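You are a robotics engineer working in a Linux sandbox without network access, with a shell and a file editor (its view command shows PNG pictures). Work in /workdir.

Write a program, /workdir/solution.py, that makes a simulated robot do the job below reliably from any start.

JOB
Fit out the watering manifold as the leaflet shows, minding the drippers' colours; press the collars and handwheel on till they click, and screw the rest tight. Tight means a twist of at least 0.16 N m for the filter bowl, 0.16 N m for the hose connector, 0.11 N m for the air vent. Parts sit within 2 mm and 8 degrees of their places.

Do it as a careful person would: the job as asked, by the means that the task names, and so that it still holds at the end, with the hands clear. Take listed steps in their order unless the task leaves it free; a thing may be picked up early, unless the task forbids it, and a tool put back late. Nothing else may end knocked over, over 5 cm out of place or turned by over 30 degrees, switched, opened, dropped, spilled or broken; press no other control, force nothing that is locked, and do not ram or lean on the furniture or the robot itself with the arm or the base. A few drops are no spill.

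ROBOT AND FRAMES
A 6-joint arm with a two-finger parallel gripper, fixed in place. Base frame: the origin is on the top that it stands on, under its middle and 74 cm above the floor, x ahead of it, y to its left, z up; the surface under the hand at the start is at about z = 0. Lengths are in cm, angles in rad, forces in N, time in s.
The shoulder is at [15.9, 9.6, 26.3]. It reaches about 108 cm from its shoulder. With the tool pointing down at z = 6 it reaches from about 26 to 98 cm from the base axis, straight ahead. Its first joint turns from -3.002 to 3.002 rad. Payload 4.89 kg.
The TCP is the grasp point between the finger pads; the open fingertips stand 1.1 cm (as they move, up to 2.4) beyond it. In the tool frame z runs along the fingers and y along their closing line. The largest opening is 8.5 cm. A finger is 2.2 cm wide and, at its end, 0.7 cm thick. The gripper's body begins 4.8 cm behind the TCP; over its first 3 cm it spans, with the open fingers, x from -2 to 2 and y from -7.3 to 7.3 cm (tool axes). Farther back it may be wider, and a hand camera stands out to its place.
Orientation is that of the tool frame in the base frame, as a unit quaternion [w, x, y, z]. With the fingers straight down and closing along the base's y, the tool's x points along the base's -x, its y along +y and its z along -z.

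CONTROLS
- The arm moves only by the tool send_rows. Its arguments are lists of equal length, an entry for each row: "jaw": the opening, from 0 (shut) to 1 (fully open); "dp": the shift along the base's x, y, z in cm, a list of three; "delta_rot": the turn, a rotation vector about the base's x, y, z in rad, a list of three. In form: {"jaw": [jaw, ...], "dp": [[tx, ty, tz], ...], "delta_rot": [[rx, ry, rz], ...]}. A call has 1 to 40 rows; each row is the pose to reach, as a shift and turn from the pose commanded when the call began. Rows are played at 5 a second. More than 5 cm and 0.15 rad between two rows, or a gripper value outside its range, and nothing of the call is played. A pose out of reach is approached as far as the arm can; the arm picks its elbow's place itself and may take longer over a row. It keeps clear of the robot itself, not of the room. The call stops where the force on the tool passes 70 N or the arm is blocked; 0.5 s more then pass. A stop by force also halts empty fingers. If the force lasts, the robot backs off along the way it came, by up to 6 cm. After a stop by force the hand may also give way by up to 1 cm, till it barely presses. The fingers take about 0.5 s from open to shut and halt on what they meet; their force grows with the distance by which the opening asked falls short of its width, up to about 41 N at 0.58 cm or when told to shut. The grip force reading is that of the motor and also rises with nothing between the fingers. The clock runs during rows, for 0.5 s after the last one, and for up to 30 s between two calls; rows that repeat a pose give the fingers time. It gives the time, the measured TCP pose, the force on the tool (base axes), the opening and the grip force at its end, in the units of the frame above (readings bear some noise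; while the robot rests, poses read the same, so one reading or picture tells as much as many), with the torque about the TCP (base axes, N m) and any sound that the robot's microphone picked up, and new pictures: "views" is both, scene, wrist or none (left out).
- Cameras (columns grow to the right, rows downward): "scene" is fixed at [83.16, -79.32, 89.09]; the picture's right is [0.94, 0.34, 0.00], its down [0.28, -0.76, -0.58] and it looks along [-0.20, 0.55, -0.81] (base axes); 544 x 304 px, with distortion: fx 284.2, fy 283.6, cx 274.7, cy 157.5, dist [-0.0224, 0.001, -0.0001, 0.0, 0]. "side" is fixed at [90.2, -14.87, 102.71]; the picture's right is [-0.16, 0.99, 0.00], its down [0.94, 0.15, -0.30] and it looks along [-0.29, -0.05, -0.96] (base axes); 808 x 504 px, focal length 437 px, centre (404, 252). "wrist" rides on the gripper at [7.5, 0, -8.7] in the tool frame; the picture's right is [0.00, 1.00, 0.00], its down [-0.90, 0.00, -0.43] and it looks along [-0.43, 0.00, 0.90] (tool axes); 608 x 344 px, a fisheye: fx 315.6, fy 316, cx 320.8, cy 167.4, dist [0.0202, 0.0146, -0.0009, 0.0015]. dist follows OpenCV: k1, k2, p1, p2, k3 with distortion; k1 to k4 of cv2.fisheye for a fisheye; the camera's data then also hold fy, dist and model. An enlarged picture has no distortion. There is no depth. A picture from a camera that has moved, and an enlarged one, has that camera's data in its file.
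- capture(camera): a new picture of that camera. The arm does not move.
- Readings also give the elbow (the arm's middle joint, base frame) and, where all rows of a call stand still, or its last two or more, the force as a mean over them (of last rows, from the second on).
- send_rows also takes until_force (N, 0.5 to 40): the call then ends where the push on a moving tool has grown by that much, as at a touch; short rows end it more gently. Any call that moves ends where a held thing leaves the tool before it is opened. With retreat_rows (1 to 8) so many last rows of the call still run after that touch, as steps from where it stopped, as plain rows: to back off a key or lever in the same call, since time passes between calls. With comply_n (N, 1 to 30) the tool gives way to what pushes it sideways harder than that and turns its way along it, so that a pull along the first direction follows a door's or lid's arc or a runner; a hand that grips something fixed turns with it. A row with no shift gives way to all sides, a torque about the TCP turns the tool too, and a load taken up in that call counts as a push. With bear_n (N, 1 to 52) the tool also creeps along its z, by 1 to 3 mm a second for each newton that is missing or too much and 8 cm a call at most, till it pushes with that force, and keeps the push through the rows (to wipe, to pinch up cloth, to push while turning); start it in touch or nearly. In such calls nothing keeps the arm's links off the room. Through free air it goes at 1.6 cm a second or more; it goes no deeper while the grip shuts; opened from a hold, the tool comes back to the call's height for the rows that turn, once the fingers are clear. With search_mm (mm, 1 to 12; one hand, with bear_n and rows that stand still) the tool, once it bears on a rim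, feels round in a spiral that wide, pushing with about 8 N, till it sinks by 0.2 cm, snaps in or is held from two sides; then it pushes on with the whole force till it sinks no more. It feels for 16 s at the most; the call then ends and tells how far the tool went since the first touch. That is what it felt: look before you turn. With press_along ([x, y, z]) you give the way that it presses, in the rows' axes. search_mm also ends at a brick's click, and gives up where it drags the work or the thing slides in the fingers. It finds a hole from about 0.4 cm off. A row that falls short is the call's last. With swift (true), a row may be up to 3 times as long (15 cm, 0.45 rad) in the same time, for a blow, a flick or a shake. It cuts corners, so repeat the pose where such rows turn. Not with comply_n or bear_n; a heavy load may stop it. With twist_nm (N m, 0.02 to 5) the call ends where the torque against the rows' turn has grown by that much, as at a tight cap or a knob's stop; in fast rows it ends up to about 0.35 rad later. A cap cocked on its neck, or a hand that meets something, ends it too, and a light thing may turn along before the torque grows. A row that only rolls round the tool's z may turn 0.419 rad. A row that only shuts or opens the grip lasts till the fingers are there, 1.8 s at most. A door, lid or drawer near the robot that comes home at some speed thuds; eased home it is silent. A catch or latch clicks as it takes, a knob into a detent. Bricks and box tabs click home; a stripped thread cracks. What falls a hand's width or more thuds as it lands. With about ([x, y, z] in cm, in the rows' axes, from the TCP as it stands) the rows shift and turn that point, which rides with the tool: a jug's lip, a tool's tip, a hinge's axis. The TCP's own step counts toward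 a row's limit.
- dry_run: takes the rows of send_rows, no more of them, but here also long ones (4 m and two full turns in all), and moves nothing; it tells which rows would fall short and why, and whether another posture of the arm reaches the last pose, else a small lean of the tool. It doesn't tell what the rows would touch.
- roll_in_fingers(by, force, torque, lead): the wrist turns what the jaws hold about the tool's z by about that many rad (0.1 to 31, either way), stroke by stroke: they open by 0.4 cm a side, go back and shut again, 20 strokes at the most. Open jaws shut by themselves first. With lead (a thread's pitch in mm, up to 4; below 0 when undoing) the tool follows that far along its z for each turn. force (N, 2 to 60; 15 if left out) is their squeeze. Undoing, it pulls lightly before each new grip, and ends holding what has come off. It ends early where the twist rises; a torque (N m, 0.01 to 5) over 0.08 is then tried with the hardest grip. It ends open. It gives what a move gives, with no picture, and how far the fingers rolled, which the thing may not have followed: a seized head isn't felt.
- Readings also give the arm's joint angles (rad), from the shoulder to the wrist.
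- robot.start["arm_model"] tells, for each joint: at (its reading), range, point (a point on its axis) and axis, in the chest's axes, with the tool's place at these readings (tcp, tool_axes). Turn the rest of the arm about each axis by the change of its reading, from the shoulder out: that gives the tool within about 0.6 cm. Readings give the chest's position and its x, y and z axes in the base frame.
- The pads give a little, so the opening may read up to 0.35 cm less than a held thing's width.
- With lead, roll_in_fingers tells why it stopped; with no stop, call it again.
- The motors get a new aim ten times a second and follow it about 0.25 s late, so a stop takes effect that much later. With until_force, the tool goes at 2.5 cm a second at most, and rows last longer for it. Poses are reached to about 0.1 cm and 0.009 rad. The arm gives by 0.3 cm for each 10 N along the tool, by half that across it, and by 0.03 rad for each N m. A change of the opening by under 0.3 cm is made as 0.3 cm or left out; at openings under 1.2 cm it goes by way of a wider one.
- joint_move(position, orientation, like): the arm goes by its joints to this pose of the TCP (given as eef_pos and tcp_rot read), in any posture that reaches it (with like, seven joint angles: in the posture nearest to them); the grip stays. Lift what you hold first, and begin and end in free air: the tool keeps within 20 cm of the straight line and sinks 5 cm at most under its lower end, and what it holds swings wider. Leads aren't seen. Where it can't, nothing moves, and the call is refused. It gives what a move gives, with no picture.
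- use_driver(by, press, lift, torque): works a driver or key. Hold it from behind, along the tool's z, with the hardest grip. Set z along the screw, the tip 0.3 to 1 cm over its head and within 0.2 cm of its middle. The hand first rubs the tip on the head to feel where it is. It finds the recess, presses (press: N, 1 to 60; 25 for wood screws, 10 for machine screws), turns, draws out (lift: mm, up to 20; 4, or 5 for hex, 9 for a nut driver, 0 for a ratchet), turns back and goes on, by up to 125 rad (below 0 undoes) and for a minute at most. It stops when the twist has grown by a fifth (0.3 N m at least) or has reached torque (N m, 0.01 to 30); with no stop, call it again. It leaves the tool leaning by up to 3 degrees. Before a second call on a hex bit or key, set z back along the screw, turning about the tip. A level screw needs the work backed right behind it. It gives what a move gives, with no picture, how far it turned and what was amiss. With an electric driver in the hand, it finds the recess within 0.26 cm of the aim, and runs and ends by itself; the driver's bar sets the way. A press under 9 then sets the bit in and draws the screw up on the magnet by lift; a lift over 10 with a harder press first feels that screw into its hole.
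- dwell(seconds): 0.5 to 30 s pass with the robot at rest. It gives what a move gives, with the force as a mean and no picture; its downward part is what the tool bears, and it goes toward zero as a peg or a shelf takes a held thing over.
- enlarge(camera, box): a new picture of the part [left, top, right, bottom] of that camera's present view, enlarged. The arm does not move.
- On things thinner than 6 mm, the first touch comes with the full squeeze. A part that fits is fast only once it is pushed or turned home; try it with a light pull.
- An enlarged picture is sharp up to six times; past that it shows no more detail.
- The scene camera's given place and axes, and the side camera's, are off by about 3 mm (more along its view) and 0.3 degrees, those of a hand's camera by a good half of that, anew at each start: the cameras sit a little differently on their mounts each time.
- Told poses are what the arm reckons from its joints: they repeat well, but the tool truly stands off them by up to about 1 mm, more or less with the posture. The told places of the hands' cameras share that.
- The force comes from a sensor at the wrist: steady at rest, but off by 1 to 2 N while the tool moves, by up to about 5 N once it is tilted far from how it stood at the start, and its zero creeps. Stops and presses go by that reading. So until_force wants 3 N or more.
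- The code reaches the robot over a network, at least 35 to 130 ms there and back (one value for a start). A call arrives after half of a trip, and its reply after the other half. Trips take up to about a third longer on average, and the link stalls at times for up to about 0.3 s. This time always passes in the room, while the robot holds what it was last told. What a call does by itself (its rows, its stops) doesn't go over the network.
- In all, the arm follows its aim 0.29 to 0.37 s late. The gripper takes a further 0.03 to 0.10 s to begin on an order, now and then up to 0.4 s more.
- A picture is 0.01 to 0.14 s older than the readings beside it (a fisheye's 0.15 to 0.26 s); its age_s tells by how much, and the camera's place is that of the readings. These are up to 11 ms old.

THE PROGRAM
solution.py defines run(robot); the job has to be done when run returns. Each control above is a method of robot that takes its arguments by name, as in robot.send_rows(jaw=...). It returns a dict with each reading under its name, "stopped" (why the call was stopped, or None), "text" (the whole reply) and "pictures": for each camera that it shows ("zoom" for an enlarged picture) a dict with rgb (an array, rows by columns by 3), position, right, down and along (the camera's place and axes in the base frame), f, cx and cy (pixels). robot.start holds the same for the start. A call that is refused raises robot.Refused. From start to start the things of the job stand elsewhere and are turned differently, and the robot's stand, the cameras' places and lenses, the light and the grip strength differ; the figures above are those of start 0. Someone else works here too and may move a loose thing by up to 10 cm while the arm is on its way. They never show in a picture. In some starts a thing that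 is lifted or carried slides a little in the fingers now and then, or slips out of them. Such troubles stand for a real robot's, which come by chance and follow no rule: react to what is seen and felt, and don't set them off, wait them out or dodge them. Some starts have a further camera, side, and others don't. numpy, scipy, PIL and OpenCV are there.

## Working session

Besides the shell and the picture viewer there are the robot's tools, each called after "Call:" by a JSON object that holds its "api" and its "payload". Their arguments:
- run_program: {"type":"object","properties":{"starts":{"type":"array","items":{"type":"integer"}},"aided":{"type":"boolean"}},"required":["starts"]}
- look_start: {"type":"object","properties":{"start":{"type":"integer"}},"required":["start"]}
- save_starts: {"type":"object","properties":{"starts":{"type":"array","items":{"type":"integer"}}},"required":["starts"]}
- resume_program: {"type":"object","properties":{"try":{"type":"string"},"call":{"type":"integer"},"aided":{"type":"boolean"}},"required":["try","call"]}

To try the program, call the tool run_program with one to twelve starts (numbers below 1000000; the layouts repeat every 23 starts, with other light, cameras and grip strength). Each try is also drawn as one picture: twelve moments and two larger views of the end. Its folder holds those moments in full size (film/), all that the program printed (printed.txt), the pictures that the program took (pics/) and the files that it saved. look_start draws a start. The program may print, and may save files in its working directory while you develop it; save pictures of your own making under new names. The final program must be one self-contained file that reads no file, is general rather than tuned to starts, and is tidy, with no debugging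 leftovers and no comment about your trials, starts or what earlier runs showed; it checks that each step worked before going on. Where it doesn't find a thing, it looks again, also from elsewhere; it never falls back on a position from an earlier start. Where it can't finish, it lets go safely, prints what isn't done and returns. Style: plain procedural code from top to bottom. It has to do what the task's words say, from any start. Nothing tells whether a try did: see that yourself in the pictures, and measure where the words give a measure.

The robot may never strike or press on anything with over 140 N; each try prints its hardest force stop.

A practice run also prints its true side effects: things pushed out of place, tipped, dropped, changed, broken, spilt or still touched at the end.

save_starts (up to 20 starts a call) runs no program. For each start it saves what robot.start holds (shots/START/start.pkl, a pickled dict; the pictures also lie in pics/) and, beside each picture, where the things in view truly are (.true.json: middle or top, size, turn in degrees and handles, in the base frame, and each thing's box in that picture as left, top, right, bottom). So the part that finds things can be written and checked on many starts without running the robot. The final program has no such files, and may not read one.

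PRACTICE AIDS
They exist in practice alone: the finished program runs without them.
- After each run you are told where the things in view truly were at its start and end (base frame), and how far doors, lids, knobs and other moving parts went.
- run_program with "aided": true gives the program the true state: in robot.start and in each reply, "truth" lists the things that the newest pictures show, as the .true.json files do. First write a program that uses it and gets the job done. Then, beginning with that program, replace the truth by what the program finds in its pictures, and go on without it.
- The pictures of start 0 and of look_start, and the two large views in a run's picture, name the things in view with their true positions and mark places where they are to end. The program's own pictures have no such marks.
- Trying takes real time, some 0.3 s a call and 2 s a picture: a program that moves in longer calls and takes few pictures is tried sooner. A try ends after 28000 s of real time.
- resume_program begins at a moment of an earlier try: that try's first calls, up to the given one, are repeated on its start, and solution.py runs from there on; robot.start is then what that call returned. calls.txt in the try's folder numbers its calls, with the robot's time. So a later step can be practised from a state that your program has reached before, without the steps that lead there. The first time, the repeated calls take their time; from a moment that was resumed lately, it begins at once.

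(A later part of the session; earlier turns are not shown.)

View /workdir/pics/s1096.png

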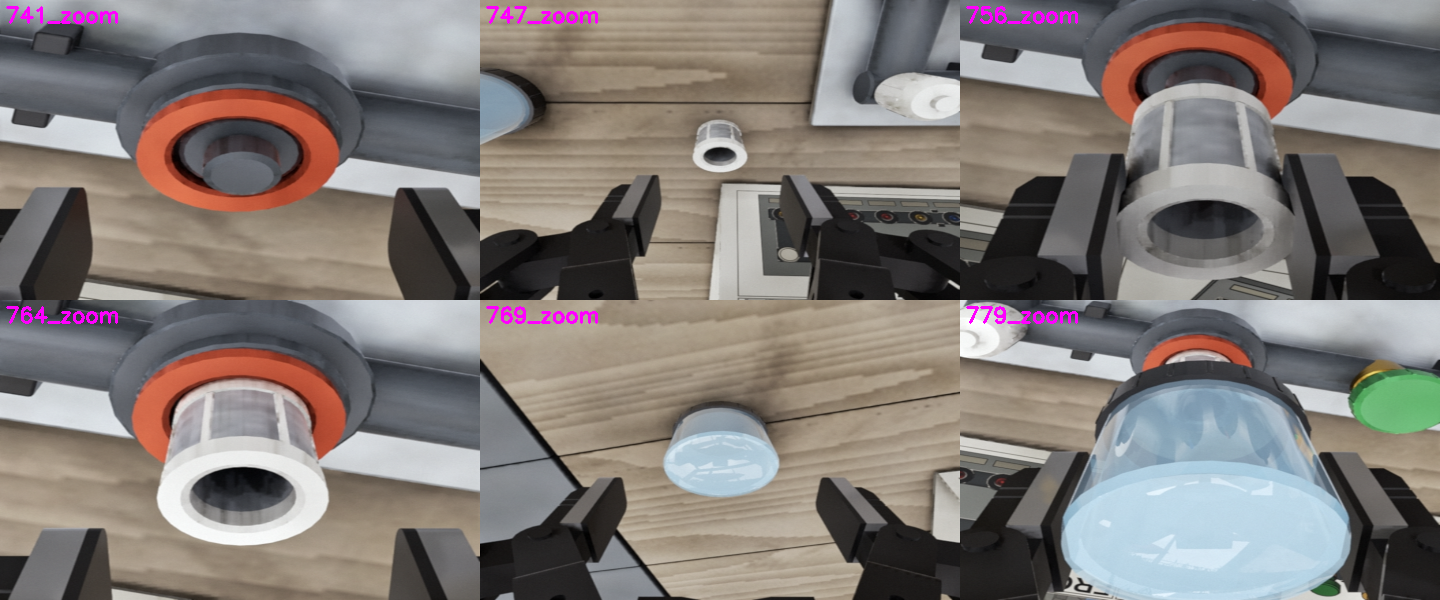

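```bash
cd /workdir && sed -n 1050,1540p solution.py
```

```text
def shift(job, by, step=2.0, rest=1, **options):
    """Move the hand in a straight line, by at most step in each row, and rest there for some rows."""
    count = max(1, int(np.ceil(np.linalg.norm(by) / step)))
    return send(job, np.minimum(np.arange(1, count + rest + 1) / count, 1)[:, None] * by, **options)


def set_opening(job, opening):
    job.opening = min(opening, FULL_OPENING)
    return shift(job, np.zeros(3), rest=2)


def settle(job, pose, tolerance=0.03):
    """Bring the hand to a pose that is close by, and correct it until it is there."""
    for _ in range(5):
        by, rotation = pose[1] - job.hand[1], turn_vector(pose[0] @ job.hand[0].T)
        if np.linalg.norm(by) < tolerance and np.linalg.norm(rotation) < 0.2 * tolerance:
            return
        count = int(max(np.linalg.norm(by) / 2, np.linalg.norm(rotation) / 0.1)) + 1
        shares = np.minimum(np.arange(1, count + 2) / count, 1)[:, None]
        if send(job, shares * by, shares * rotation)['stopped']:
            break
    if np.linalg.norm(pose[1] - job.hand[1]) > tolerance + 0.2:
        raise Setback('the hand does not get to its place')


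def rows_along(path):
    """The hand's poses along a path of joint angles, as far apart as a row may be."""
    rotations, points = link_poses(np.vstack([between(a, b, 0.008) for a, b in zip(path, path[1:])]))[-1]
    cosines = (np.einsum('nij,nij->n', rotations[1:], rotations[:-1]) - 1) / 2
    shifts, angles = np.linalg.norm(np.diff(points, axis=0), axis=1), np.arccos(np.minimum(cosines, 1))
    covered = np.r_[0, np.cumsum(np.maximum(shifts / 3.6, angles / 0.125))]
    marks = np.linspace(0, covered[-1], 2 + int(covered[-1]))[1:]
    return [(rotations[k], points[k]) for k in np.searchsorted(covered, marks - 1e-9)]


def turns_from_hand(job, poses):
    """The turns from the hand's present pose to these poses, as rotation vectors without jumps."""
    vectors = [np.zeros(3)]
    for rotation, _ in poses:
        vector = turn_vector(rotation @ job.hand[0].T)
        vectors.append(min(vector, vector - 2 * np.pi * unit(vector), key=lambda v: np.linalg.norm(v - vectors[-1])))
    return np.array(vectors[1:])


def in_reach(job, poses):
    """Whether the robot itself finds that it can pass through these poses."""
    poses = [poses[k] for k in np.unique(np.linspace(0, len(poses) - 1, 40).round().astype(int))]
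    try:
        reply = job.robot.dry_run(jaw=[job.opening / FULL_OPENING] * len(poses),
                                  dp=[(point - job.hand[1]).tolist() for _, point in poses],
                                  delta_rot=turns_from_hand(job, poses).tolist())
    except job.robot.Refused:
        return False
    return 'fall short' not in reply['text']


def is_holding(job):
    return job.gap > 0.25 and job.squeeze > 1.5


def check_hold(job):
    """Make sure that a held part is still there, and that it has not slid to where it is narrower."""
    held = job.held
    if held is not None and not is_holding(job):
        job.held, job.lost = None, on_table(job.hand[1])
        raise Setback(f'the {held.kind} has left the fingers')
    if held is not None and job.gap < held.gap - 0.3:
        _, across, along = to_world(held.pose, skin(held.shape)).T
        tip = tip_length(job.gap)
        slid = tip - along[np.abs(across) > job.gap / 2 + 0.05].min(initial=tip)
        held.pose, held.gap, held.tries = (held.pose[0], held.pose[1] + slid * UP), job.gap, MOST_TRIES
        raise Setback(f'the {held.kind} has slid in the fingers')


def follow(job, poses):
    """Take the hand through these poses, one in each row."""
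    poses = poses + poses[-1:]
    while poses:
        rotations = turns_from_hand(job, poses[:40])
        count = np.argmax(np.r_[np.linalg.norm(rotations, axis=1) > 2.8, True])
        reply = send(job, [point - job.hand[1] for _, point in poses[:count]], rotations[:count])
        check_hold(job)
        if reply['stopped'] or np.linalg.norm(job.hand[1] - poses[count - 1][1]) > 1.2:
            raise Setback(f"the arm has stopped on its way: {reply['stopped']}")
        poses = poses[count:]


def travel(job, goal, onward=()):
    """Go to these joint angles along a free path, if there is one and if the poses that are to follow
    are in reach too. Tells whether the arm went."""
    if goal[4] * job.joints[4] < 0:
        flip_wrist(job)
    path = route(job.joints, goal, carried_balls(job), obstacles(job))
    if path is None or not in_reach(job, rows_along(path) + list(onward)):
        return False
    follow(job, rows_along(path))
    return True


def flip_wrist(job):
    """Change between the two postures of the wrist, high above the table."""
    balls, blocks, wrist = carried_balls(job), obstacles(job), np.sign(job.joints[4])
    for start in stations(job.joints * [1, 1, 1, 1, 1, 0], (25, 22), (30, 36, 42)):
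        point = link_poses(start)[-1][1]
        end = np.r_[joints_for(hand_rotations(start[0] + np.pi / 2, 0), point, -wrist)[:5], 0]
        shares = np.linspace(0, 1, 41)[:, None]
        path = start + shares * (end - start) - 0.25 * np.sin(np.pi * shares) * [0, 1, 0, 0, 0, 0]
        if clearance(path, balls, blocks).min() > 2 and travel(job, start) and in_reach(job, rows_along(path)):
            follow(job, rows_along(path))
            if job.joints[4] * wrist < 0:
                return
    raise Setback('the wrist cannot change its posture')


def go_best(job, rotations, stops, costs, balls, blocks, margin, wrists=(1, -1)):
    """Travel to the first point of the best way that proves feasible. Gives its index, or None."""
    for index, joints in ranked(job, rotations, stops, costs, balls, blocks, margin, wrists)[:25]:
        if travel(job, joints, [(rotations[index], point) for point in stops[index, 1:]]):
            return index
    return None


# ---------------------------------------------------------------------------------------------
# Looking

def look(job):
    """A new view of the hand's camera."""
    reply = job.robot.capture(camera='wrist')
    view = make_view(reply['pictures']['wrist'], job.hand, job.gap)
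    remount(view, job.mount)
    return view


def look_closely(job, view, point, radius):
    """An enlarged view of what lies within a radius of this point."""
    half = np.clip(radius * pixels_per_cm(view, point), 50, 165)
    middle = np.clip(project(view, point), half, np.array(view.size) - half)
    reply = job.robot.enlarge(camera='wrist', box=np.r_[middle - half, middle + half].astype(int).tolist())
    close = make_view(reply['pictures']['zoom'], job.hand, job.gap)
    remount(close, job.mount)
    close.wood = view.wood
    return close


def look_at(job, point, distance, heading=None, tilt=0.0, wrists=(1, -1)):
    """Take the camera to where it sees this point from that far, with this heading and tilt if it can."""
    headings, tilts = heading_grid((0, 0.25, -0.25, 0.5, -0.5, 0.75, -0.75))
    rotations = hand_rotations(headings, tilts)
    eyes = point - distance * rotations @ unit(np.array([-0.36, 0, 1]))
    costs = 2.5 * np.abs(tilts - tilt) + (0 if heading is None else 1.5 * np.abs(wrap(headings - heading)))
    sight = np.linspace(eyes, np.tile(point, (len(eyes), 1)), 20)[:-2]
    costs += 5 * (distances(sight, large_obstacles(job)).min(0) < 0.5)
    stops = (eyes - rotations @ CAMERA_AT)[:, None]
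    balls = np.vstack([carried_balls(job), hand_balls(FULL_OPENING)])
    if go_best(job, rotations, stops, costs, balls, obstacles(job), 2, wrists) is None:
        raise Setback('the camera cannot get to its place')
    if job.held is None and job.opening < FULL_OPENING:
        set_opening(job, FULL_OPENING)
    return look(job)


# ---------------------------------------------------------------------------------------------
# Getting to know the table

def find_manifold(job):
    """Find the manifold and the leaflet behind it, from the fixed cameras and then from above."""
    views = [make_view(picture) for name, picture in job.robot.start['pictures'].items() if name != 'wrist']
    found = [spot_manifold(view, (45, 0), 60) + (view,) for view in views]
    pose, quality, view = max(found, key=lambda f: f[1])
    guesses = [pose[1]] * (quality > 0.3) + [(60 * np.cos(a), 60 * np.sin(a), 0) for a in (0, -0.6, 0.6, -1.2, 1.2)]
    for k, guess in enumerate(guesses):
        heading = yaw_of(pose) + np.pi / 2 if k == 0 and quality > 0.3 else np.arctan2(guess[1], guess[0])
        view = look_at(job, guess + 6 * yawed(heading)[:, 0], 50, heading, wrists=(1,))
        seen, fitness = spot_manifold(view, guess, 30)
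        if fitness > 0.35:
            job.manifold = seen
            job.leaflet = spot_leaflet(view, seen)
            return
    raise Setback('the manifold is nowhere to be seen')


def calibrate_camera(job):
    """Measure the manifold from all sides, which also tells how the camera sits on the hand."""
    views, yaw = [], yaw_of(job.manifold)
    for x, side in ((-4, 0.1), (-3, 1.1), (3, 2.0), (4, 3.0)):
        views.append(look_at(job, to_world(job.manifold, (x, 0, 4)), 24, yaw + side))
    job.manifold, change = calibrate(views, fit_manifold(views[1], job.manifold)[0], manifold_model())
    job.mount = job.mount + change


def missing(job, kind):
    return sum(part.kind == kind for part in job.loose) < job.wanted[kind]


def forget(job, point, reach):
    job.loose = [part for part in job.loose if np.linalg.norm(middle_of(part.shape, part.pose) - point) > reach]


def remember(job, part):
    forget(job, middle_of(part.shape, part.pose), 1.8)
    job.loose.append(part)


def standing_parts(job, view, kinds, middle, span):
    """What looks like upright parts of these kinds, beside the manifold; the best first."""
    hidden = large_obstacles(job) + [block(job.manifold, (-BOARD[0], -BOARD[1], 0), BOARD[:2] + (3.4,))]
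    hidden += [pillar(pose, radius_of(shape), height_of(shape)) for shape, pose in manifold_solids(job)]
    return best_first(part for kind in kinds for part in spot(view, kind, middle, span, hidden))


def is_new(job, part):
    return all(np.linalg.norm((middle_of(p.shape, p.pose) - part.pose[1])[:2]) > 2 for p in job.loose)


def take_stock(job, close, middle):
    """Add the upright parts that a close view shows to the list. Where that makes one too many, a
    neighbour has been moved, and is struck off. Tells whether there were new ones."""
    news = False
    for part in standing_parts(job, close, [kind for kind in KINDS if job.wanted[kind]], middle, 14):
        if part.merit > SURE and is_new(job, part):
            near = [p for p in job.loose if p.kind == part.kind and np.linalg.norm(p.pose[1] - part.pose[1]) < 12]
            if near and not missing(job, part.kind):
                gone = min(near, key=lambda p: shifted(close, p.kind, p.pose, (0.5, 0.5, 0)).merit)
                forget(job, middle_of(gone.shape, gone.pose), 0.1)
            remember(job, part)
            (job.rack if part.shape == 'dripper' else job.spots).append(on_table(part.pose[1]))
            news = True
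    return news


def scan(job, view, middle):
    """Look closely wherever a view hints at an upright part that is still missing."""
    hints = standing_parts(job, view, [kind for kind in KINDS if missing(job, kind)], middle, 36)
    for _ in range(5):
        hints = [hint for hint in hints if hint.merit > 0.42 and missing(job, hint.kind) and is_new(job, hint)]
        if not hints:
            return
        places = np.array([middle_of(hint.shape, hint.pose) for hint in hints])
        near = places[np.linalg.norm(places - places[0], axis=1) < 12]
        middle = places[0] + np.clip(near.mean(0) - places[0], -4, 4)
        take_stock(job, look_closely(job, view, middle, 10), middle)
        hints = [hint for hint, place in zip(hints, places) if np.linalg.norm(place - middle) > 7]


def examine(job, kind, point, *guesses):
    """Look at a place from three sides. Gives the part of this kind that lies there, or None."""
    heading = yaw_of(job.hand) + np.pi
    views = [look_closely(job, look_at(job, point, 25, heading + 2.1 * k, 0.25), point, 7) for k in range(3)]
    part = locate(job, views, kind, point, guesses)
    return part if part.merit > 0.55 else None


def scan_for_fallen(job, view, middle, kind):
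    """Look closely wherever a part that has fallen may lie in a view: at its colour, and between the pipes."""
    shape, image = KINDS[kind][0], likeness(view, kind).copy()
    for other, pose in manifold_solids(job) + [(part.shape, part.pose) for part in job.loose]:
        cv2.fillConvexPoly(image, cv2.convexHull(project(view, to_world(pose, 1.1 * skin(other))).astype(np.int32)), 0)
    places = colour_patches(view, image, shape, middle, 26, 1.4, large_obstacles(job))[:12]
    places = sorted(places, key=lambda place: np.linalg.norm(place - middle))[:5]
    nooks = to_world(job.manifold, [STEPS[len(job.fitted)][1] + (4,)] + [(x, 0.3, 2) for x in (-9.5, -4, 1.5, 7)])
    places += [nook for nook in nooks[in_sight(view, nooks)] if np.linalg.norm(nook - middle) < 18]
    hints = [locate(job, [look_closely(job, view, place, 7)], kind, place) for place in places]
    tried = []
    for hint in best_first(hints):
        place = middle_of(shape, hint.pose)
        if hint.merit > 0.55 and len(tried) < 3 and all(np.linalg.norm((place - other)[:2]) > 2 for other in tried):
            tried.append(place)
            part = examine(job, kind, place, hint.pose)
            if part is not None:
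                return remember(job, part)


def survey(job, kind=None):
    """Look the table over, from ever more places, until all the parts are known, or all of one kind."""
    around = [(26, 0), (-30, 2), (-30, -10), (-36, 16), (28, 14), (26, -14), (0, -14), (0, 4), (-45, 0), (42, 0)]
    places = list(to_world(job.manifold, [xy + (0,) for xy in around]))
    if job.lost is not None:
        places = [job.lost] * 2 + sorted(places, key=lambda place: np.linalg.norm(place - job.lost))
    for k, point in enumerate(places):
        if not any(missing(job, other) for other in KINDS if kind in (None, other)):
            break
        try:
            view = look_at(job, point, 40, yaw_of(job.hand) if k == 1 and job.lost is not None else None)
            scan(job, view, point)
            if kind is not None and missing(job, kind):
                scan_for_fallen(job, view, point, kind)
        except Setback:
            continue
    job.lost = None


# ---------------------------------------------------------------------------------------------
# Taking a part

def upright_grip(shape):
    """The pose of a part in the hand when it is held as it should be."""
    height, depth, width = GRIPS[shape]
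    return np.diag([-1.0, 1, -1]), UP * (tip_length(width) - depth + height)


def most_tilt(shape):
    """How far the hand can be tilted while it holds a part upright on the table."""
    return 1.35 if height_of(shape) >= 5 else 1.0


def slanting_grasps(part):
    """Ways to take a part in any attitude: the hand's rotations, its TCP's places, and what each way costs.

    For each rotation the pads are laid where they hold the longest stretch of the part, and so that
    they will not reach below its foot once it is upright. For tight places there are further ways, with
    the fingertips less deep or nearer to one end."""
    shape, axis, height = part.shape, part.pose[0][:, 2], height_of(part.shape)
    headings, tilts = heading_grid([t for t in 0.16 * np.arange(-8, 9) if abs(t) < most_tilt(shape)], 72)
    rotations = hand_rotations(headings + np.arctan2(axis[1], axis[0]), tilts)
    ax, ay, az = (axis @ rotations).T[..., None]
    crooked, slant = np.abs(ay) > 0.2, np.arccos(np.clip(-az, -1, 1))
    rightable = ~crooked & (slant < most_tilt(shape) - 0.03)
    # Where the pads may lie: at a level of the part, aside from its axis, and with the tips that deep.
    level, aside, depth = (a.ravel() for a in np.meshgrid(
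        np.linspace(0.1, 0.9, 9) * height, np.linspace(-0.75, 0.75, 7), (0.2, 0.3, 0.4, 0.55, 0.8, 1.2)))
    lowest = (part.pose[1][2] + level * axis[2] - 1.1 * np.abs(np.sin(tilts))[:, None]
              - aside * rotations[:, 2, :1] + depth * rotations[:, 2, 2:])
    deepest = level - aside * ax - 1.1 * np.abs(ax) + depth * az
    # How long a stretch of the part they then hold.
    zs = np.linspace(0, height, 29)
    radii, along = radii_at(SHAPES[shape][0], zs), zs - level[:, None]
    beside, beyond = np.abs(aside[:, None] + along * ax[..., None]) - 1.1, along * az[..., None] - depth[:, None]
    widest = np.sqrt(np.maximum(radii ** 2 - np.maximum(beside, 0) ** 2 - np.maximum(beyond, 0) ** 2, 0).max(-1))
    on_pad = np.maximum(beside, beyond) < -0.14
    hold = np.where(crooked, 1.2 * on_pad.mean(-1), (on_pad & (radii > widest[..., None] - 0.1)).sum(-1) * zs[1])
    merits = (np.minimum(hold, 1.2) + 0.1 * widest - 0.15 * np.abs(aside) - 0.1 * np.abs(depth - 0.6)
              - 0.06 * np.abs(level - np.where(crooked, height / 2, GRIPS[shape][0])))
    merits[(hold < 0.3) | (rightable & (deepest < 0.2 + 0.7 * (shape == 'dripper')))] = -np.inf
    # For each rotation, the best place within each stretch of the part and above each floor.
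    stretches = [level > 0] + [crooked | (np.abs(level / height - share) < 0.15) for share in (0.2, 0.5, 0.8)]
    floors = (0, BOARD[2], RACK[1] + 0.2, max(middle_of(shape, part.pose)[2] - 0.8, 0))
    choices = [np.where(stretch & (lowest > floor + 0.2), merits, -np.inf) for stretch in stretches for floor in floors]
    pairs = [(n, row.argmax()) for choice in choices for n, row in enumerate(choice) if row.max() > -np.inf]
    k, best = np.unique(np.array(pairs, int).reshape(-1, 2), axis=0).T
    in_hand = np.c_[aside[best], ay[k, 0] * (level[best] - height / 2), 2.35 - depth[best]]
    points = part.pose[1] + level[best, None] * axis - spun(rotations[k], in_hand)
    costs = (3 * np.maximum(slant[k, 0], np.abs(tilts[k])) + 6 * np.abs(ay[k, 0]) + 2 * (1.4 - merits[k, best])
             + 8 * ~rightable[k, 0])
    return rotations[k], points, np.where(crooked[k, 0], 40 + 3 * np.abs(tilts[k]) - 5 * merits[k, best], costs)


def rolled_grasps(part):
    """Ways to take a tall upright part by its top with the hand both tilted and rolled, which gets it
    past things at the end of its reach: rotations, places and costs."""
    tilted = hand_rotations(*heading_grid(np.outer((1, -1), np.linspace(0.35, 0.75, 5)).ravel(), 72))
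    rotations = np.vstack([tilted @ yawed(roll) for roll in (0.6, 1.0, -0.6, -1.0)])
    skew = rotations[:, 2, 1]
    in_hand = np.outer(skew, [0, 0.6, 0]) + [0, 0, 0.8]
    return rotations, part.pose[1] + (height_of(part.shape) - 1.9) * UP - spun(rotations, in_hand), 5 * np.abs(skew)


def wall_grasps(part):
    """Ways to take the seal by its wall, with one finger square in its bore: rotations, places and costs."""
    rotations = np.vstack([part.pose[0] @ hand_rotations(*heading_grid((0,), 48))] * 2)
    in_hand = np.outer(np.repeat([1, -1], 48), [0, SEAL_ASTRIDE / 2 + 0.35, 0]) + tip_length(SEAL_ASTRIDE) * UP
    leans = np.arccos(np.clip(-rotations[:, 2, 2], -1, 1))
    return rotations, to_world(part.pose, 0.3 * UP) - spun(rotations, in_hand), np.where(leans < 1, leans, np.inf)


def grasps(part):
    """Groups of ways to take a part, the better first: the opening, and the hand's rotations, its places
    on the way in, and the costs."""
    shape, width = part.shape, 2 * radius_of(part.shape)
    backs = np.array([[STAND_OFF], [3], [1.2], [0]])

    def ways_in(rotations, points, costs):
        return rotations, points[:, None] - backs * rotations[:, None, :, 2], costs
    if lean_of(part.pose) < 0.1:
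        for count, spare in ((24, 1.8), (72, 1.1)):
            rotations, points = upright_ways(upright_grip(shape), part.pose[1] + backs * UP, 0, count)
            yield GRIPS[shape][2] + spare, (rotations, points, np.zeros(count))
    rotations, points, costs = slanting_grasps(part)
    for low, high, opening in ((-1, 8, width + 1.4), (-1, 8, width + 0.7), (8, 25, width + 1.2), (8, 25, width + 0.4),
                               (25, 50, size_of(shape) + 1.0), (25, 50, size_of(shape) + 0.2)):
        chosen = (costs >= low) & (costs < high)
        if opening <= FULL_OPENING:
            yield opening, ways_in(rotations[chosen], points[chosen], costs[chosen])
    if lean_of(part.pose) < 0.1 and height_of(shape) >= 5:
        yield width + 2.3, ways_in(*rolled_grasps(part))
    if shape == 'filter seal':
        yield SEAL_ASTRIDE, ways_in(*wall_grasps(part))


def approach(job, part, wrists, margin):
    """Bring the open hand to a part, but not by a way that has failed before. Gives the pose in which
    to take it, or None if there is no way."""
    for opening, (rotations, stops, costs) in grasps(part):
        for rotation, point in job.failed:
            alike = np.einsum('nij,ij->n', rotations, rotation) > 2.9
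            costs = np.where(alike & (np.linalg.norm(stops[:, -1] - point, axis=1) < 1.2), np.inf, costs)
        if opening < job.opening - 0.5:
            set_opening(job, opening)
        index = go_best(job, rotations, stops, costs, hand_balls(opening), obstacles(job, but=part), margin, wrists)
        if index is not None:
            set_opening(job, opening)
            return rotations[index], stops[index, -1]
    return None


def ways_out(job, part):
    """The shifts that would bring a part, past all else, to where it can be taken."""
    blocks, body = obstacles(job, but=part), to_world(part.pose, skin(part.shape)) + 0.2 * UP
    for way in (length * job.manifold[0] @ yawed(k * np.pi / 4)[:, 0] for length in (2.5, 5, 8) for k in range(8)):
        moved = Record(shape=part.shape, pose=(part.pose[0], part.pose[1] + way))
        if distances(body + np.linspace(0.25 * way, way, 6)[:, None], blocks).min() > -0.15 and \
                any(ranked(job, *ways, hand_balls(opening), blocks, 0.2) for opening, ways in grasps(moved)):
            yield way


def drag(job, part):
    """Draw a part that cannot be taken where it lies into the open, under the shut fingertips.
    Tells whether there was a way to."""
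    middle, body = middle_of(part.shape, part.pose), to_world(part.pose, skin(part.shape))
    top = np.r_[middle[:2], body[:, 2].max()]
    rotations = np.repeat(hand_rotations(*heading_grid((0, 0.25, -0.25))), 3, 0)
    aside = np.tile([0, -0.7, 0.7], 72)
    points = top - spun(rotations, np.c_[aside, 0 * aside, 0 * aside + tip_length(0)])
    set_opening(job, 0)
    for way in ways_out(job, part):
        stops = points[:, None] + [3 * UP, 0 * UP, way / 2, way]
        index = go_best(job, rotations, stops, np.abs(aside), hand_balls(0), obstacles(job, but=part), 0.05)
        if index is not None:
            if shift(job, -3.8 * UP, 0.2, until_force=4)['stopped']:
                shift(job, -0.15 * UP)
                shift(job, way, 0.4, until_force=12)
            shift(job, 4 * UP, 1.0)
            forget(job, middle, 1.0)
            job.lost = on_table(middle + way)
            return True
    return False


def find_again(job, part):
    """Look closely at a part before it is taken. Gives how far it is from where it was thought to be,
    or None where things are not as they were. A part that is hidden from here is left to the touch."""
    middle = middle_of(part.shape, part.pose)
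    close = look_closely(job, look(job), middle, 10)
    news = take_stock(job, close, middle)
    forget(job, middle, 0.1)
    seen, other = (shifted(close, part.kind, pose, (0.7, 0.7, 0), solids_near(job, middle))
                   for pose in (part.pose, flipped(part.shape, part.pose)))
    if seen.merit == 0 and not news:
        seen = part
    elif seen.merit < 0.5 or (other.merit > seen.merit and part.shape not in REVERSIBLE and lean_of(part.pose) < 0.1):
        job.lost = on_table(middle)
        if max(seen.merit, other.merit) > 0.4 and not news:
            seen = examine(job, part.kind, middle, part.pose)
            job.loose += [seen] * (seen is not None)
        return None
    remember(job, seen)
    return None if news else seen.pose[1] - part.pose[1]


def draw_up(job, height):
    """Raise the held part, with less force than would lift the manifold. One that is caught is let go again."""
    held, low = job.held, job.hand[1]
    caught = shift(job, height * UP, 0.5, until_force=12)['stopped']
    check_hold(job)
    if caught:
        shift(job, low - job.hand[1], 0.3, until_force=6)
        job.lost = on_table(held_pose(job)[1])
        let_go(job)
        raise Setback(f'the {held.kind} does not come free')


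def unscrew(job):
    """Turn the held part back until it has come off its thread."""
    any(note(job, job.robot.roll_in_fingers(by=-25, force=30, lead=-2))['stopped'] for _ in range(3))
    job.opening = 0 if is_holding(job) else min(job.gap, FULL_OPENING)
    check_hold(job)


def lift(job, part):
    """Lift a part that has been gripped: off its thread if it is on that, and round what overhangs it."""
    if part.shape in TIGHT and is_seated(job, part, dict(STEPS)[part.kind], 0.7):
        unscrew(job)
    body = to_world(part.pose, skin(part.shape))
    blocks, height = manifold_obstacles(job), 5.8 - body[:, 2].min()
    if (lean_of(part.pose) < 0.1 and height < 2.2) or distances(body, blocks).min() > 0.5:
        return draw_up(job, 2.2)
    balls = hand_balls(job.gap)
    points, radii = np.vstack([body, to_world(job.hand, balls[:, :3])]), np.r_[0 * body[:, 0], balls[:, 3] - 0.3]
    rises = np.linspace(0.5, max(height, 2.2), 12)[:, None, None] * UP
    sides = [length * yawed(k * np.pi / 6)[:, 0] for length in (0, 0.4, 0.8) for k in range(12)]
    rooms = [(distances(points + side + rises, blocks) - radii).min() for side in sides]
    side = sides[np.argmax(np.minimum(rooms, 0.25) - 0.1 * np.linalg.norm(sides, axis=1))]
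```

```bash
cd /workdir && sed -n 1540,2012p solution.py
```

```text
    side = sides[np.argmax(np.minimum(rooms, 0.25) - 0.1 * np.linalg.norm(sides, axis=1))]
    shift(job, side + 0.5 * UP, 0.3, until_force=7)
    return draw_up(job, max(height, 2.2) - 0.5)


def grip(job, part, pose):
    """Go down round a part, close the fingers and lift it. The pose counts as failed until that is done."""
    shape, middle, back = part.shape, middle_of(part.shape, part.pose), STAND_OFF * pose[0][:, 2]
    settle(job, (pose[0], pose[1] - back), 0.06)
    reply = shift(job, pose[1] - job.hand[1], 0.5, until_force=6)
    forget(job, middle, 1.0)
    job.failed.append(pose)
    if reply['stopped'] and np.linalg.norm(pose[1] - job.hand[1]) > 0.3:
        shift(job, pose[1] - back - job.hand[1], 1.0)
        job.lost = on_table(middle)
        raise Setback(f'the fingers have met something beside the {part.kind}')
    if not reply['stopped']:
        settle(job, pose, 0.06)
    in_hand, opening = relative(job.hand, part.pose), job.opening
    set_opening(job, SEAL_SQUEEZED if shape == 'filter seal' and opening > SEAL_ASTRIDE else 0)
    if not is_holding(job):
        set_opening(job, opening)
        shift(job, -back, 1.0)
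        job.lost = on_table(middle)
        raise Setback(f'the fingers have not closed on the {part.kind}')
    job.held = as_held(job, part, in_hand, opening)
    lift(job, part)
    job.failed.pop()


def as_held(job, part, in_hand, opening):
    """How a part lies in the fingers once they have closed on it and, as a rule, turned it square to them."""
    shape, axis, attitude = part.shape, in_hand[0][:, 2], job.hand[0]
    square, astride = abs(axis[1]) < 0.21, shape == 'filter seal' and opening == SEAL_ASTRIDE
    if square or (abs(axis[1]) < 0.75 and job.gap < 2 * radius_of(shape)):
        level = to_local(in_hand, (tip_length(job.gap) - 0.8) * UP)[2]
        pivot, axis = to_world(in_hand, level * UP) * [1, astride, 1], unit(axis * [1, 0, 1])
        in_hand = pointing(shape, pivot + (height_of(shape) / 2 - level) * axis, axis)
        attitude = attitude if square or lean_of(part.pose) > 0.1 else hand_rotations(0, in_hand_tilt(in_hand))
    as_usual = shape == 'dripper' or np.linalg.norm(in_hand[1] - upright_grip(shape)[1]) < 0.25
    good = square and as_usual and (shape == 'filter seal' or abs(job.gap - GRIPS[shape][2] + 0.1) < 0.3)
    return Record(kind=part.kind, shape=shape, pose=in_hand, square=square, astride=astride, attitude=attitude,
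                  gap=job.gap, release=GRIPS[shape][2] + 0.9 if good else opening, tries=0 if good else MOST_TRIES)


def held_pose(job):
    return compose(job.hand, job.held.pose)


def foot_height(job):
    return held_pose(job)[1][2]


def let_go(job):
    """Open the fingers and draw the hand back."""
    held, job.held = job.held, None
    set_opening(job, held.release)
    top = to_world(held.pose, height_of(held.shape) * UP)[2]
    shift(job, -max(tip_length(job.gap) - top + 2.8, 4) * job.hand[0][:, 2], 1.0)


def in_hand_tilt(in_hand):
    """How far the hand has to be tilted for a part that it holds to stand upright."""
    return np.arctan2(-in_hand[0][0, 2], -in_hand[0][2, 2])


def upright_ways(in_hand, feet, yaw, count=24):
    """Ways to hold a part upright with its foot at each of these points: the hand's rotations and places."""
    rotations = hand_rotations(np.linspace(-np.pi, np.pi, count, endpoint=False) + yaw, in_hand_tilt(in_hand))
    return rotations, np.asarray(feet) - (rotations @ in_hand[1])[:, None]


def can_be_fitted(held):
    """Whether a part is held well enough to be fitted; a thread needs it on the hand's axis."""
    tilt = abs(in_hand_tilt(held.pose))
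    if held.shape in TIGHT:
        return held.tries < MOST_TRIES and tilt < 0.06 and abs(held.pose[1][0]) < 0.2
    return held.tries < MOST_TRIES and tilt < (most_tilt(held.shape) if held.shape == 'dripper' else 0.12)


def free_spots(job, shape):
    """Free places, among those where parts have stood, that are easy to reach from all sides; the best first."""
    known = np.array(job.spots + job.rack + [job.manifold[1]])
    spots = np.unique(np.round((known + known[:, None]).reshape(-1, 3) / 6), axis=0) * 3
    room = np.min([distances(spots + z * UP, obstacles(job)) for z in (0.5, 8)], axis=0) - radius_of(shape)
    reach = np.linalg.norm(spots - on_table(JOINT_POINTS[0]), axis=1)
    costs = (np.maximum(9 - room, 0) + 0.5 * np.maximum(np.abs(reach - 56) - 14, 0)
             + 0.03 * np.linalg.norm(spots - job.hand[1], axis=1))
    return spots[room > 1.5][np.argsort(costs[room > 1.5])]


def resting_attitudes(held):
    """Rotations of the hand in which a held part could rest on the table: standing, lying, upside down,
    or else as it was found."""
    tilt = in_hand_tilt(held.pose)
    tilts = [tilt - np.sign(tilt) * quarter * np.pi / 2 for quarter in range(held.shape == 'dripper', 3)]
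    return [hand_rotations(0, t) for t in tilts if abs(t) < most_tilt(held.shape) and held.square] + [held.attitude]


def awkwardness(job, axes, place):
    """For a ring of ways in which a part could lie at a place: how hard it would be to stand it up from there."""
    rotations = hand_rotations(np.arctan2(axes[:, 1], axes[:, 0]), -0.96)
    stops = place + UP - np.array([[2.5 + STAND_OFF], [2.5]]) * rotations[:, None, :, 2]
    blocked = np.ones(len(axes))
    blocked[[k for k, _ in ranked(job, rotations, stops, 0 * blocked, hand_balls(5), obstacles(job), 0.05)]] = 0
    return 3 * (blocked + np.roll(blocked, 1) + np.roll(blocked, -1)) * (abs(axes[0, 2]) < 0.7)


def touch_down(job):
    """Lower the held part onto the table. The seal wedges itself on a finger that is in its bore, and
    comes free as that finger is pushed on through it, toward its middle."""
    if job.held.astride:
        shift(job, (0.3 - foot_height(job)) * UP, 0.8)
        check_hold(job)
        set_opening(job, SEAL_ASTRIDE)
        shift(job, 1.2 * (unit(on_table(held_pose(job)[1] - job.hand[1])) - UP), 0.08, until_force=9)
    else:
        shift(job, -4 * UP, 0.2, until_force=4)
        check_hold(job)


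def set_down(job):
    """Put the held part on a free place, as nearly upright as can be, so that it can be taken better."""
    held, balls = job.held, hand_balls(job.held.release)
    for attitude, place in [(a, place) for a in resting_attitudes(held) for place in free_spots(job, held.shape)[:12]]:
        rotations = turns(UP, np.linspace(-np.pi, np.pi, 24, endpoint=False)) @ attitude
        lowest = min(lowest_point(held.shape, compose((attitude, np.zeros(3)), held.pose)),
                     (balls[:, :3] @ attitude[2] - balls[:, 3]).min() - 0.1)
        points = on_table(place - rotations @ middle_of(held.shape, held.pose)) - lowest * UP
        costs = awkwardness(job, rotations @ held.pose[0][:, 2], place)
        stops = np.stack([points + 3 * UP, points - STAND_OFF * rotations[:, :, 2], points], 1)
        index = go_best(job, rotations, stops, costs, balls, obstacles(job), 0)
        if index is not None:
            break
    else:
        raise Setback(f'there is no free place for the {held.kind}')
    settle(job, (rotations[index], points[index] + 3 * UP), 0.1)
    touch_down(job)
    pose = held_pose(job)
    let_go(job)
    part = make_part(held.kind, standing(pose[1]), 1.0)
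    if lean_of(pose) >= 0.1 or not held.square or held.shape == 'dripper':
        job.lost = on_table(pose[1])
        part = examine(job, held.kind, middle_of(held.shape, pose), pose)
    if part is not None:
        job.lost = None
        remember(job, part)


def seat_ways(job, shape, at, in_hand):
    """Ways to hold a part upright well above its seat, close above it, and on it."""
    home, _, _, over = SEATS[shape]
    feet = to_world(job.manifold, [at + (z,) for z in (max(over + 1.3, 10), over + 1.3, home)])
    return upright_ways(in_hand, feet, yaw_of(job.manifold))


def postures_for(job, shape, at):
    """The postures of the wrist in which a part can be fitted."""
    rotations, stops = seat_ways(job, shape, at, upright_grip(shape))
    balls, blocks = hand_balls(GRIPS[shape][2] + 0.9), obstacles(job)
    return {np.sign(joints[4]) for _, joints in ranked(job, rotations, stops, np.zeros(24), balls, blocks, 0)}


def is_seated(job, part, at, slack=0.0):
    """Whether a part that has been seen stands at its home on the manifold, or at most slack above it."""
    off = to_local(job.manifold, part.pose[1]) - (at + (SEATS[part.shape][0],))
    return np.linalg.norm(off[:2]) < 0.4 and -0.22 < off[2] < 0.22 + slack and lean_of(part.pose) < 0.14 + 0.2 * slack


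def fetch(job, kind, at):
    """Get a part of this kind into the hand so that it can be fitted, unless one lies on the seat and
    only wants pressing home."""
    for _ in range(10):
        if job.held is not None:
            if can_be_fitted(job.held):
                return
            set_down(job)
        if job.lost is not None or not any(part.kind == kind for part in job.loose):
            survey(job, kind)
        parts = [part for part in job.loose if part.kind == kind]
        if not parts:
            raise Setback(f'no {kind} is to be seen')
        part = min(parts, key=lambda p: abs(np.linalg.norm(p.pose[1]) - 50) - 100 * (lean_of(p.pose) + p.pose[1][2]))
        if part.shape not in TIGHT and is_seated(job, part, at, 0.3) and job.presses < 2:
            return forget(job, middle_of(part.shape, part.pose), 0.1)
        wrists = postures_for(job, part.shape, at)
        pose = approach(job, part, wrists, 0.05) or approach(job, part, wrists, -0.15)
        if pose is None and drag(job, part):
            continue
        pose = pose or approach(job, part, wrists, -0.45)
        if pose is None:
            forget(job, middle_of(part.shape, part.pose), 12)
            job.lost = on_table(part.pose[1])
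            raise Setback(f'there is no free way to the {kind}')
        off = find_again(job, part)
        if off is not None:
            part.pose = part.pose[0], part.pose[1] + off
            grip(job, part, (pose[0], pose[1] + off))
    raise Setback(f'the {kind} cannot be taken upright')


# ---------------------------------------------------------------------------------------------
# Fitting a part

def manifold_behind_hand(job):
    """The manifold's model, with what is in the hand hiding some of it."""
    model = manifold_model(job.fitted, with_board=True)
    if job.held is not None:
        model.screens = [(job.held.shape, relative(job.manifold, held_pose(job)))]
    return model


def measure_manifold(job, view, at):
    """Measure the manifold anew, most exactly at one seat. Tells whether the view shows it."""
    pose, quality = fit([view], job.manifold, manifold_behind_hand(job), (.3, .3, 0, 0, 0, .01), pivot=at + (0,))
    if quality < 0.3:
        found = [(pose, quality + 0.05), fit_manifold(view, job.manifold, job.fitted),
                 spot_manifold(view, job.manifold[1], 14, job.fitted)]
        pose, quality = max(found, key=lambda f: f[1])
    job.manifold = pose if quality > 0.2 else job.manifold
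    return quality > 0.2


def check_manifold(job, view, at):
    """Make sure that a seat is still about where it was, and search for the manifold if it is gone."""
    before = to_world(job.manifold, at + (0,))
    if not measure_manifold(job, view, at):
        view = look_at(job, job.manifold[1], 42)
        pose, quality = spot_manifold(view, job.manifold[1], 24, job.fitted)
        job.manifold = pose if quality > 0.25 else job.manifold
        raise Setback('the manifold is not where it was')
    if np.linalg.norm(to_world(job.manifold, at + (0,)) - before) > 0.8:
        raise Setback('the manifold has moved')


def measure_held(job, close):
    """Measure how the part lies in the fingers, in case it has slid."""
    shape = job.held.shape
    if shape == 'filter seal':
        close.focal, close.gap = close.focal * [job.gap / GRIPS[shape][2], 1], GRIPS[shape][2]
    middle, model, start = GRIPS[shape][0] * UP, make_model([(shape, standing((0, 0)))]), held_pose(job)
    start = job.hand[0] @ turn([0, in_hand_tilt(job.held.pose), 0]) @ np.diag([-1.0, 1, -1]), start[1]
    kept = slide(close, start, model, (.25, .12, 0, 0, 0, 0))
    kept, quality = fit([close], kept, model, (.3, .1, .03, 0, .005, 0), (5, 3, 2, 2), middle)
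    fits = [(kept, quality + 0.1)]
    if quality < 0.62:
        eye = to_local(kept, close.pose[1]) - middle
        engaged = height_of(shape) - GRIPS[shape][0] + GRIPS[shape][1]
        for depth in np.arange(0.42, -max(engaged, 1.3), -0.42):
            pose = nudged(kept, np.r_[eye * depth / eye[2] * [1, 0, 1], 0, 0, 0])
            pose = slide(close, pose, model, (.9, 0, 0, 0, .3, 0), middle)
            fits.append(fit([close], pose, model, (.3, .05, .4, 0, .15, 0), (7, 5, 3, 2, 2), middle))
    pose, quality = max(fits, key=lambda f: f[1])
    job.held.pose = relative(job.hand, pose)


def line_up(job, at):
    """Carry the held part to its seat and hold it upright just above that. Gives the seat's place."""
    shape = job.held.shape
    job.held.tries += 1
    rotations, stops = seat_ways(job, shape, at, job.held.pose)
    index = go_best(job, rotations, stops, np.zeros(24), hand_balls(GRIPS[shape][2] + 0.9), obstacles(job), 0)
    if index is None:
        raise Setback(f'there is no free way to the seat of the {job.held.kind}')
    if stops[index, 0, 2] > stops[index, 1, 2] + 1:
        check_manifold(job, look(job), at)
        shift(job, stops[index, 1] - job.hand[1], 0.8, until_force=8)
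        check_hold(job)
    view = look(job)
    check_manifold(job, view, at)
    close = look_closely(job, view, to_world(held_pose(job), 0.3 * height_of(shape) * UP), 2.5 + radius_of(shape))
    fine, fineness = fit([close], job.manifold, manifold_behind_hand(job), (.1, .1, 0, 0, 0, 0), (5, 3, 2))
    seat = to_world(job.manifold, at + (0,)) + 0.5 * (fine[1] - job.manifold[1]) * (fineness > 0.2)
    measure_held(job, close)
    if not can_be_fitted(Record(**{**vars(job.held), 'tries': 0})):
        raise Setback(f'the {job.held.kind} has slid in the fingers')
    rotation = upright_ways(job.held.pose, [seat], yaw_of(job.manifold))[0][index]
    settle(job, (rotation, seat + (SEATS[shape][3] + 0.4) * UP - rotation @ job.held.pose[1]), 0.04)
    check_hold(job)
    return seat


def push(job, force, way=0.0):
    """Push down with this force, after a free way of at most that length, and ease off again."""
    more = max(force - max(job.force[2], 0), 4)
    shift(job, -(max(way, 0) + 0.055 * more + 0.2) * UP, 0.15 if force < 12 else 0.1, until_force=more)
    if job.force[2] > 6:
        shift(job, 0.025 * job.force[2] * UP)
    check_hold(job)


def lower(job, seat):
    """Lower the held part until it rests on its seat, and feel for the way in if it stops on a rim."""
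    _, rest, rim, over = SEATS[job.held.shape]
    if over > rim + 1:
        reply = shift(job, seat + (rim + 0.4) * UP - held_pose(job)[1], 0.3, until_force=9)
        if not reply['stopped']:
            settle(job, (job.hand[0], job.hand[1] + seat + (rim + 0.35) * UP - held_pose(job)[1]), 0.06)
    push(job, 10, foot_height(job) - rest)
    if foot_height(job) > rest + 0.22:
        send(job, np.zeros((10, 3)), bear_n=12, search_mm=4, press_along=[0, 0, -1])
        check_hold(job)
    if foot_height(job) > rest + 0.22:
        raise Setback(f'the {job.held.kind} does not go onto its seat')


def screw(job):
    """Turn the part between the fingers until it is tight. One that binds early, or never, is undone."""
    rolled, bound = 0.0, False
    while rolled < 34 and not bound:
        reply = note(job, job.robot.roll_in_fingers(by=24 if rolled == 0 else 6, force=20, lead=2,
                                                    torque=1.7 * TIGHT[job.held.shape]))
        rolled += max(reply['fingers rolled'], 1)
        bound = 'twist' in (reply['stopped'] or '')
    if not bound or rolled < 12:
        unscrew(job)
        raise Setback(f'the {job.held.kind} has not run down its thread')


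def press(job):
    """Press the held part home; a collar or the handwheel until it clicks."""
    shape = job.held.shape
    for force in PRESSING[shape][0]:
        if not (shape in SNAPPING and 'snap' in job.heard):
            push(job, force)
    return shape not in SNAPPING or 'snap' in job.heard


def press_with_fingertips(job, shape, at):
    """Press on the top of a part that lies on its seat, if need be harder than it can be pushed in the grip."""
    forces, opening = PRESSING[shape]
    job.presses += 1
    top = SEATS[shape][1] + height_of(shape) + tip_length(opening)
    rotations = hand_rotations(np.linspace(-np.pi, np.pi, 24, endpoint=False) + yaw_of(job.manifold), 0)
    stops = np.tile(to_world(job.manifold, [at + (top + 3.5,), at + (top + 0.1,)]), (24, 1, 1))
    index = go_best(job, rotations, stops, np.zeros(24), hand_balls(opening), obstacles(job), 0)
    if index is None:
        raise Setback(f'there is no free way to the {shape}')
    set_opening(job, opening)
    settle(job, (rotations[index], stops[index, 0]))
    push(job, 10, 3.5)
    push(job, forces[-1] + 4)
    for _ in range(13):
        if shape in SNAPPING and 'snap' not in job.heard and job.force[2] < 52 and job.hand[1][2] > top - 0.6:
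            shift(job, -0.2 * UP, 0.1, rest=2)
    shift(job, 0.045 * max(job.force[2], 0) * UP, 0.4)
    shift(job, 5 * UP, 0.8)
    set_opening(job, GRIPS[shape][2] + 0.9)
    return shape not in SNAPPING or 'snap' in job.heard


def inspect(job, kind, at):
    """Look at a part that has been let go on its seat, in doubt from three sides. Gives it as seen, or None."""
    shape, view = KINDS[kind][0], look(job)
    measure_manifold(job, view, at)
    home = on_seat(job, at, SEATS[shape][0])
    middle = middle_of(shape, home)
    close = look_closely(job, view, middle, 2.5 + radius_of(shape))
    part = shifted(close, kind, home, (0.06, 0.06, 1), solids_near(job, middle))
    if part.merit > 0.45 and is_seated(job, part, at):
        return part
    measure_manifold(job, look_at(job, middle, 25), at)
    home = on_seat(job, at, SEATS[shape][0])
    return examine(job, kind, middle_of(shape, home), home)


def leave_seat(job, at):
    """Raise the held part off its seat, if a setback has left it there."""
    way = on_seat(job, at, SEATS[job.held.shape][3])[1] - held_pose(job)[1]
    if way[2] > 0 and np.linalg.norm(way[:2]) < 2:
        draw_up(job, way[2] + 1)


def fit_part(job, kind, at):
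    """Fetch a part, make it fast on its seat, and check that it is."""
    shape, fast = KINDS[kind][0], False
    if job.held is not None:
        leave_seat(job, at)
    fetch(job, kind, at)
    job.heard = ''
    if job.held is not None:
        lower(job, line_up(job, at))
        if shape in TIGHT:
            screw(job)
        fast = shape in TIGHT or press(job)
        let_go(job)
    if not fast:
        fast = press_with_fingertips(job, shape, at)
    part = inspect(job, kind, at)
    if part is None:
        job.lost = to_world(job.manifold, at + (0,))
        raise Setback(f'the {kind} is not on its seat')
    if not (fast and is_seated(job, part, at, 0.2 * (shape in TIGHT))):
        remember(job, part)
        raise Setback(f'the {kind} has not gone home')
    job.wanted[kind], job.presses = job.wanted[kind] - 1, 0
    job.fitted.append((shape, standing(at, SEATS[shape][0])))


def mend(job):
    """Something was heard to pop loose: press on what had clicked home near there, till it clicks again."""
    near = [(np.linalg.norm((to_world(job.manifold, pose[1]) - job.popped[-1])[:2]), shape, tuple(pose[1][:2]))
            for shape, pose in job.fitted if shape in SNAPPING]
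    job.heard = ''
    any(press_with_fingertips(job, shape, at) for distance, shape, at in sorted(near) if distance < 9)
    job.popped.pop()
    job.presses = 0


# ---------------------------------------------------------------------------------------------
# The job

def get_ready(job):
    """Find the manifold, the leaflet and the parts."""
    find_manifold(job)
    calibrate_camera(job)
    survey(job)


def withdraw(job):
    """Put down whatever is still in the hand, and take the hand well clear of the work."""
    if job.held is not None:
        set_down(job)
    if job.manifold is not None:
        look_at(job, job.manifold[1], 42)


def persist(job, tries, step, *arguments):
    """Carry out a step, anew after each setback. Tells whether it has worked in the end."""
    for _ in range(tries):
        try:
            step(job, *arguments)
            return True
        except (Setback, job.robot.Refused) as setback:
            print(f'Setback: {setback}.')
    return False


def new_job(robot):
    """All that is known about the robot, the table and the progress of the work."""
    job = Record(
        robot=robot,
        hand=(LEVEL, np.zeros(3)),
        opening=FULL_OPENING,              # as last asked for
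        mount=np.zeros(6),                 # how far the hand's camera is off its told place and axes
        manifold=None,
        leaflet=None,
        rack=[],                           # where the drippers have stood
        spots=[],                          # where the other parts have stood
        loose=[],                          # the parts that are known to lie about
        wanted={kind: KINDS[kind][1] for kind in KINDS},
        held=None,                         # the part in the fingers, with its pose in the hand
        fitted=[],                         # the shapes fitted so far, with their poses on the manifold
        lost=None,                         # where to begin looking for a part that has gone astray
        failed=[],                         # poses of the hand in which a part could not be taken
        heard='',                          # the sounds since the present part was fetched
        popped=[],                         # where the hand was when something popped loose
        presses=0)                         # how often the fingertips have pressed on the present part
    note(job, robot.start)
    return job


def run(robot):
    """Fit the parts one by one, go clear, and tell what has been left undone."""
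    job = new_job(robot)
    going = persist(job, 3, get_ready)
    while going and len(job.fitted) < len(STEPS):
        going = persist(job, 8, fit_part, *STEPS[len(job.fitted)])
        while going and job.popped:
            going = persist(job, 3, mend)
    persist(job, 3, withdraw)
    left = [kind for kind, _ in STEPS[len(job.fitted):]]
    print(f"Not fitted: {', '.join(left)}." if left else 'The manifold is fitted out.')
```

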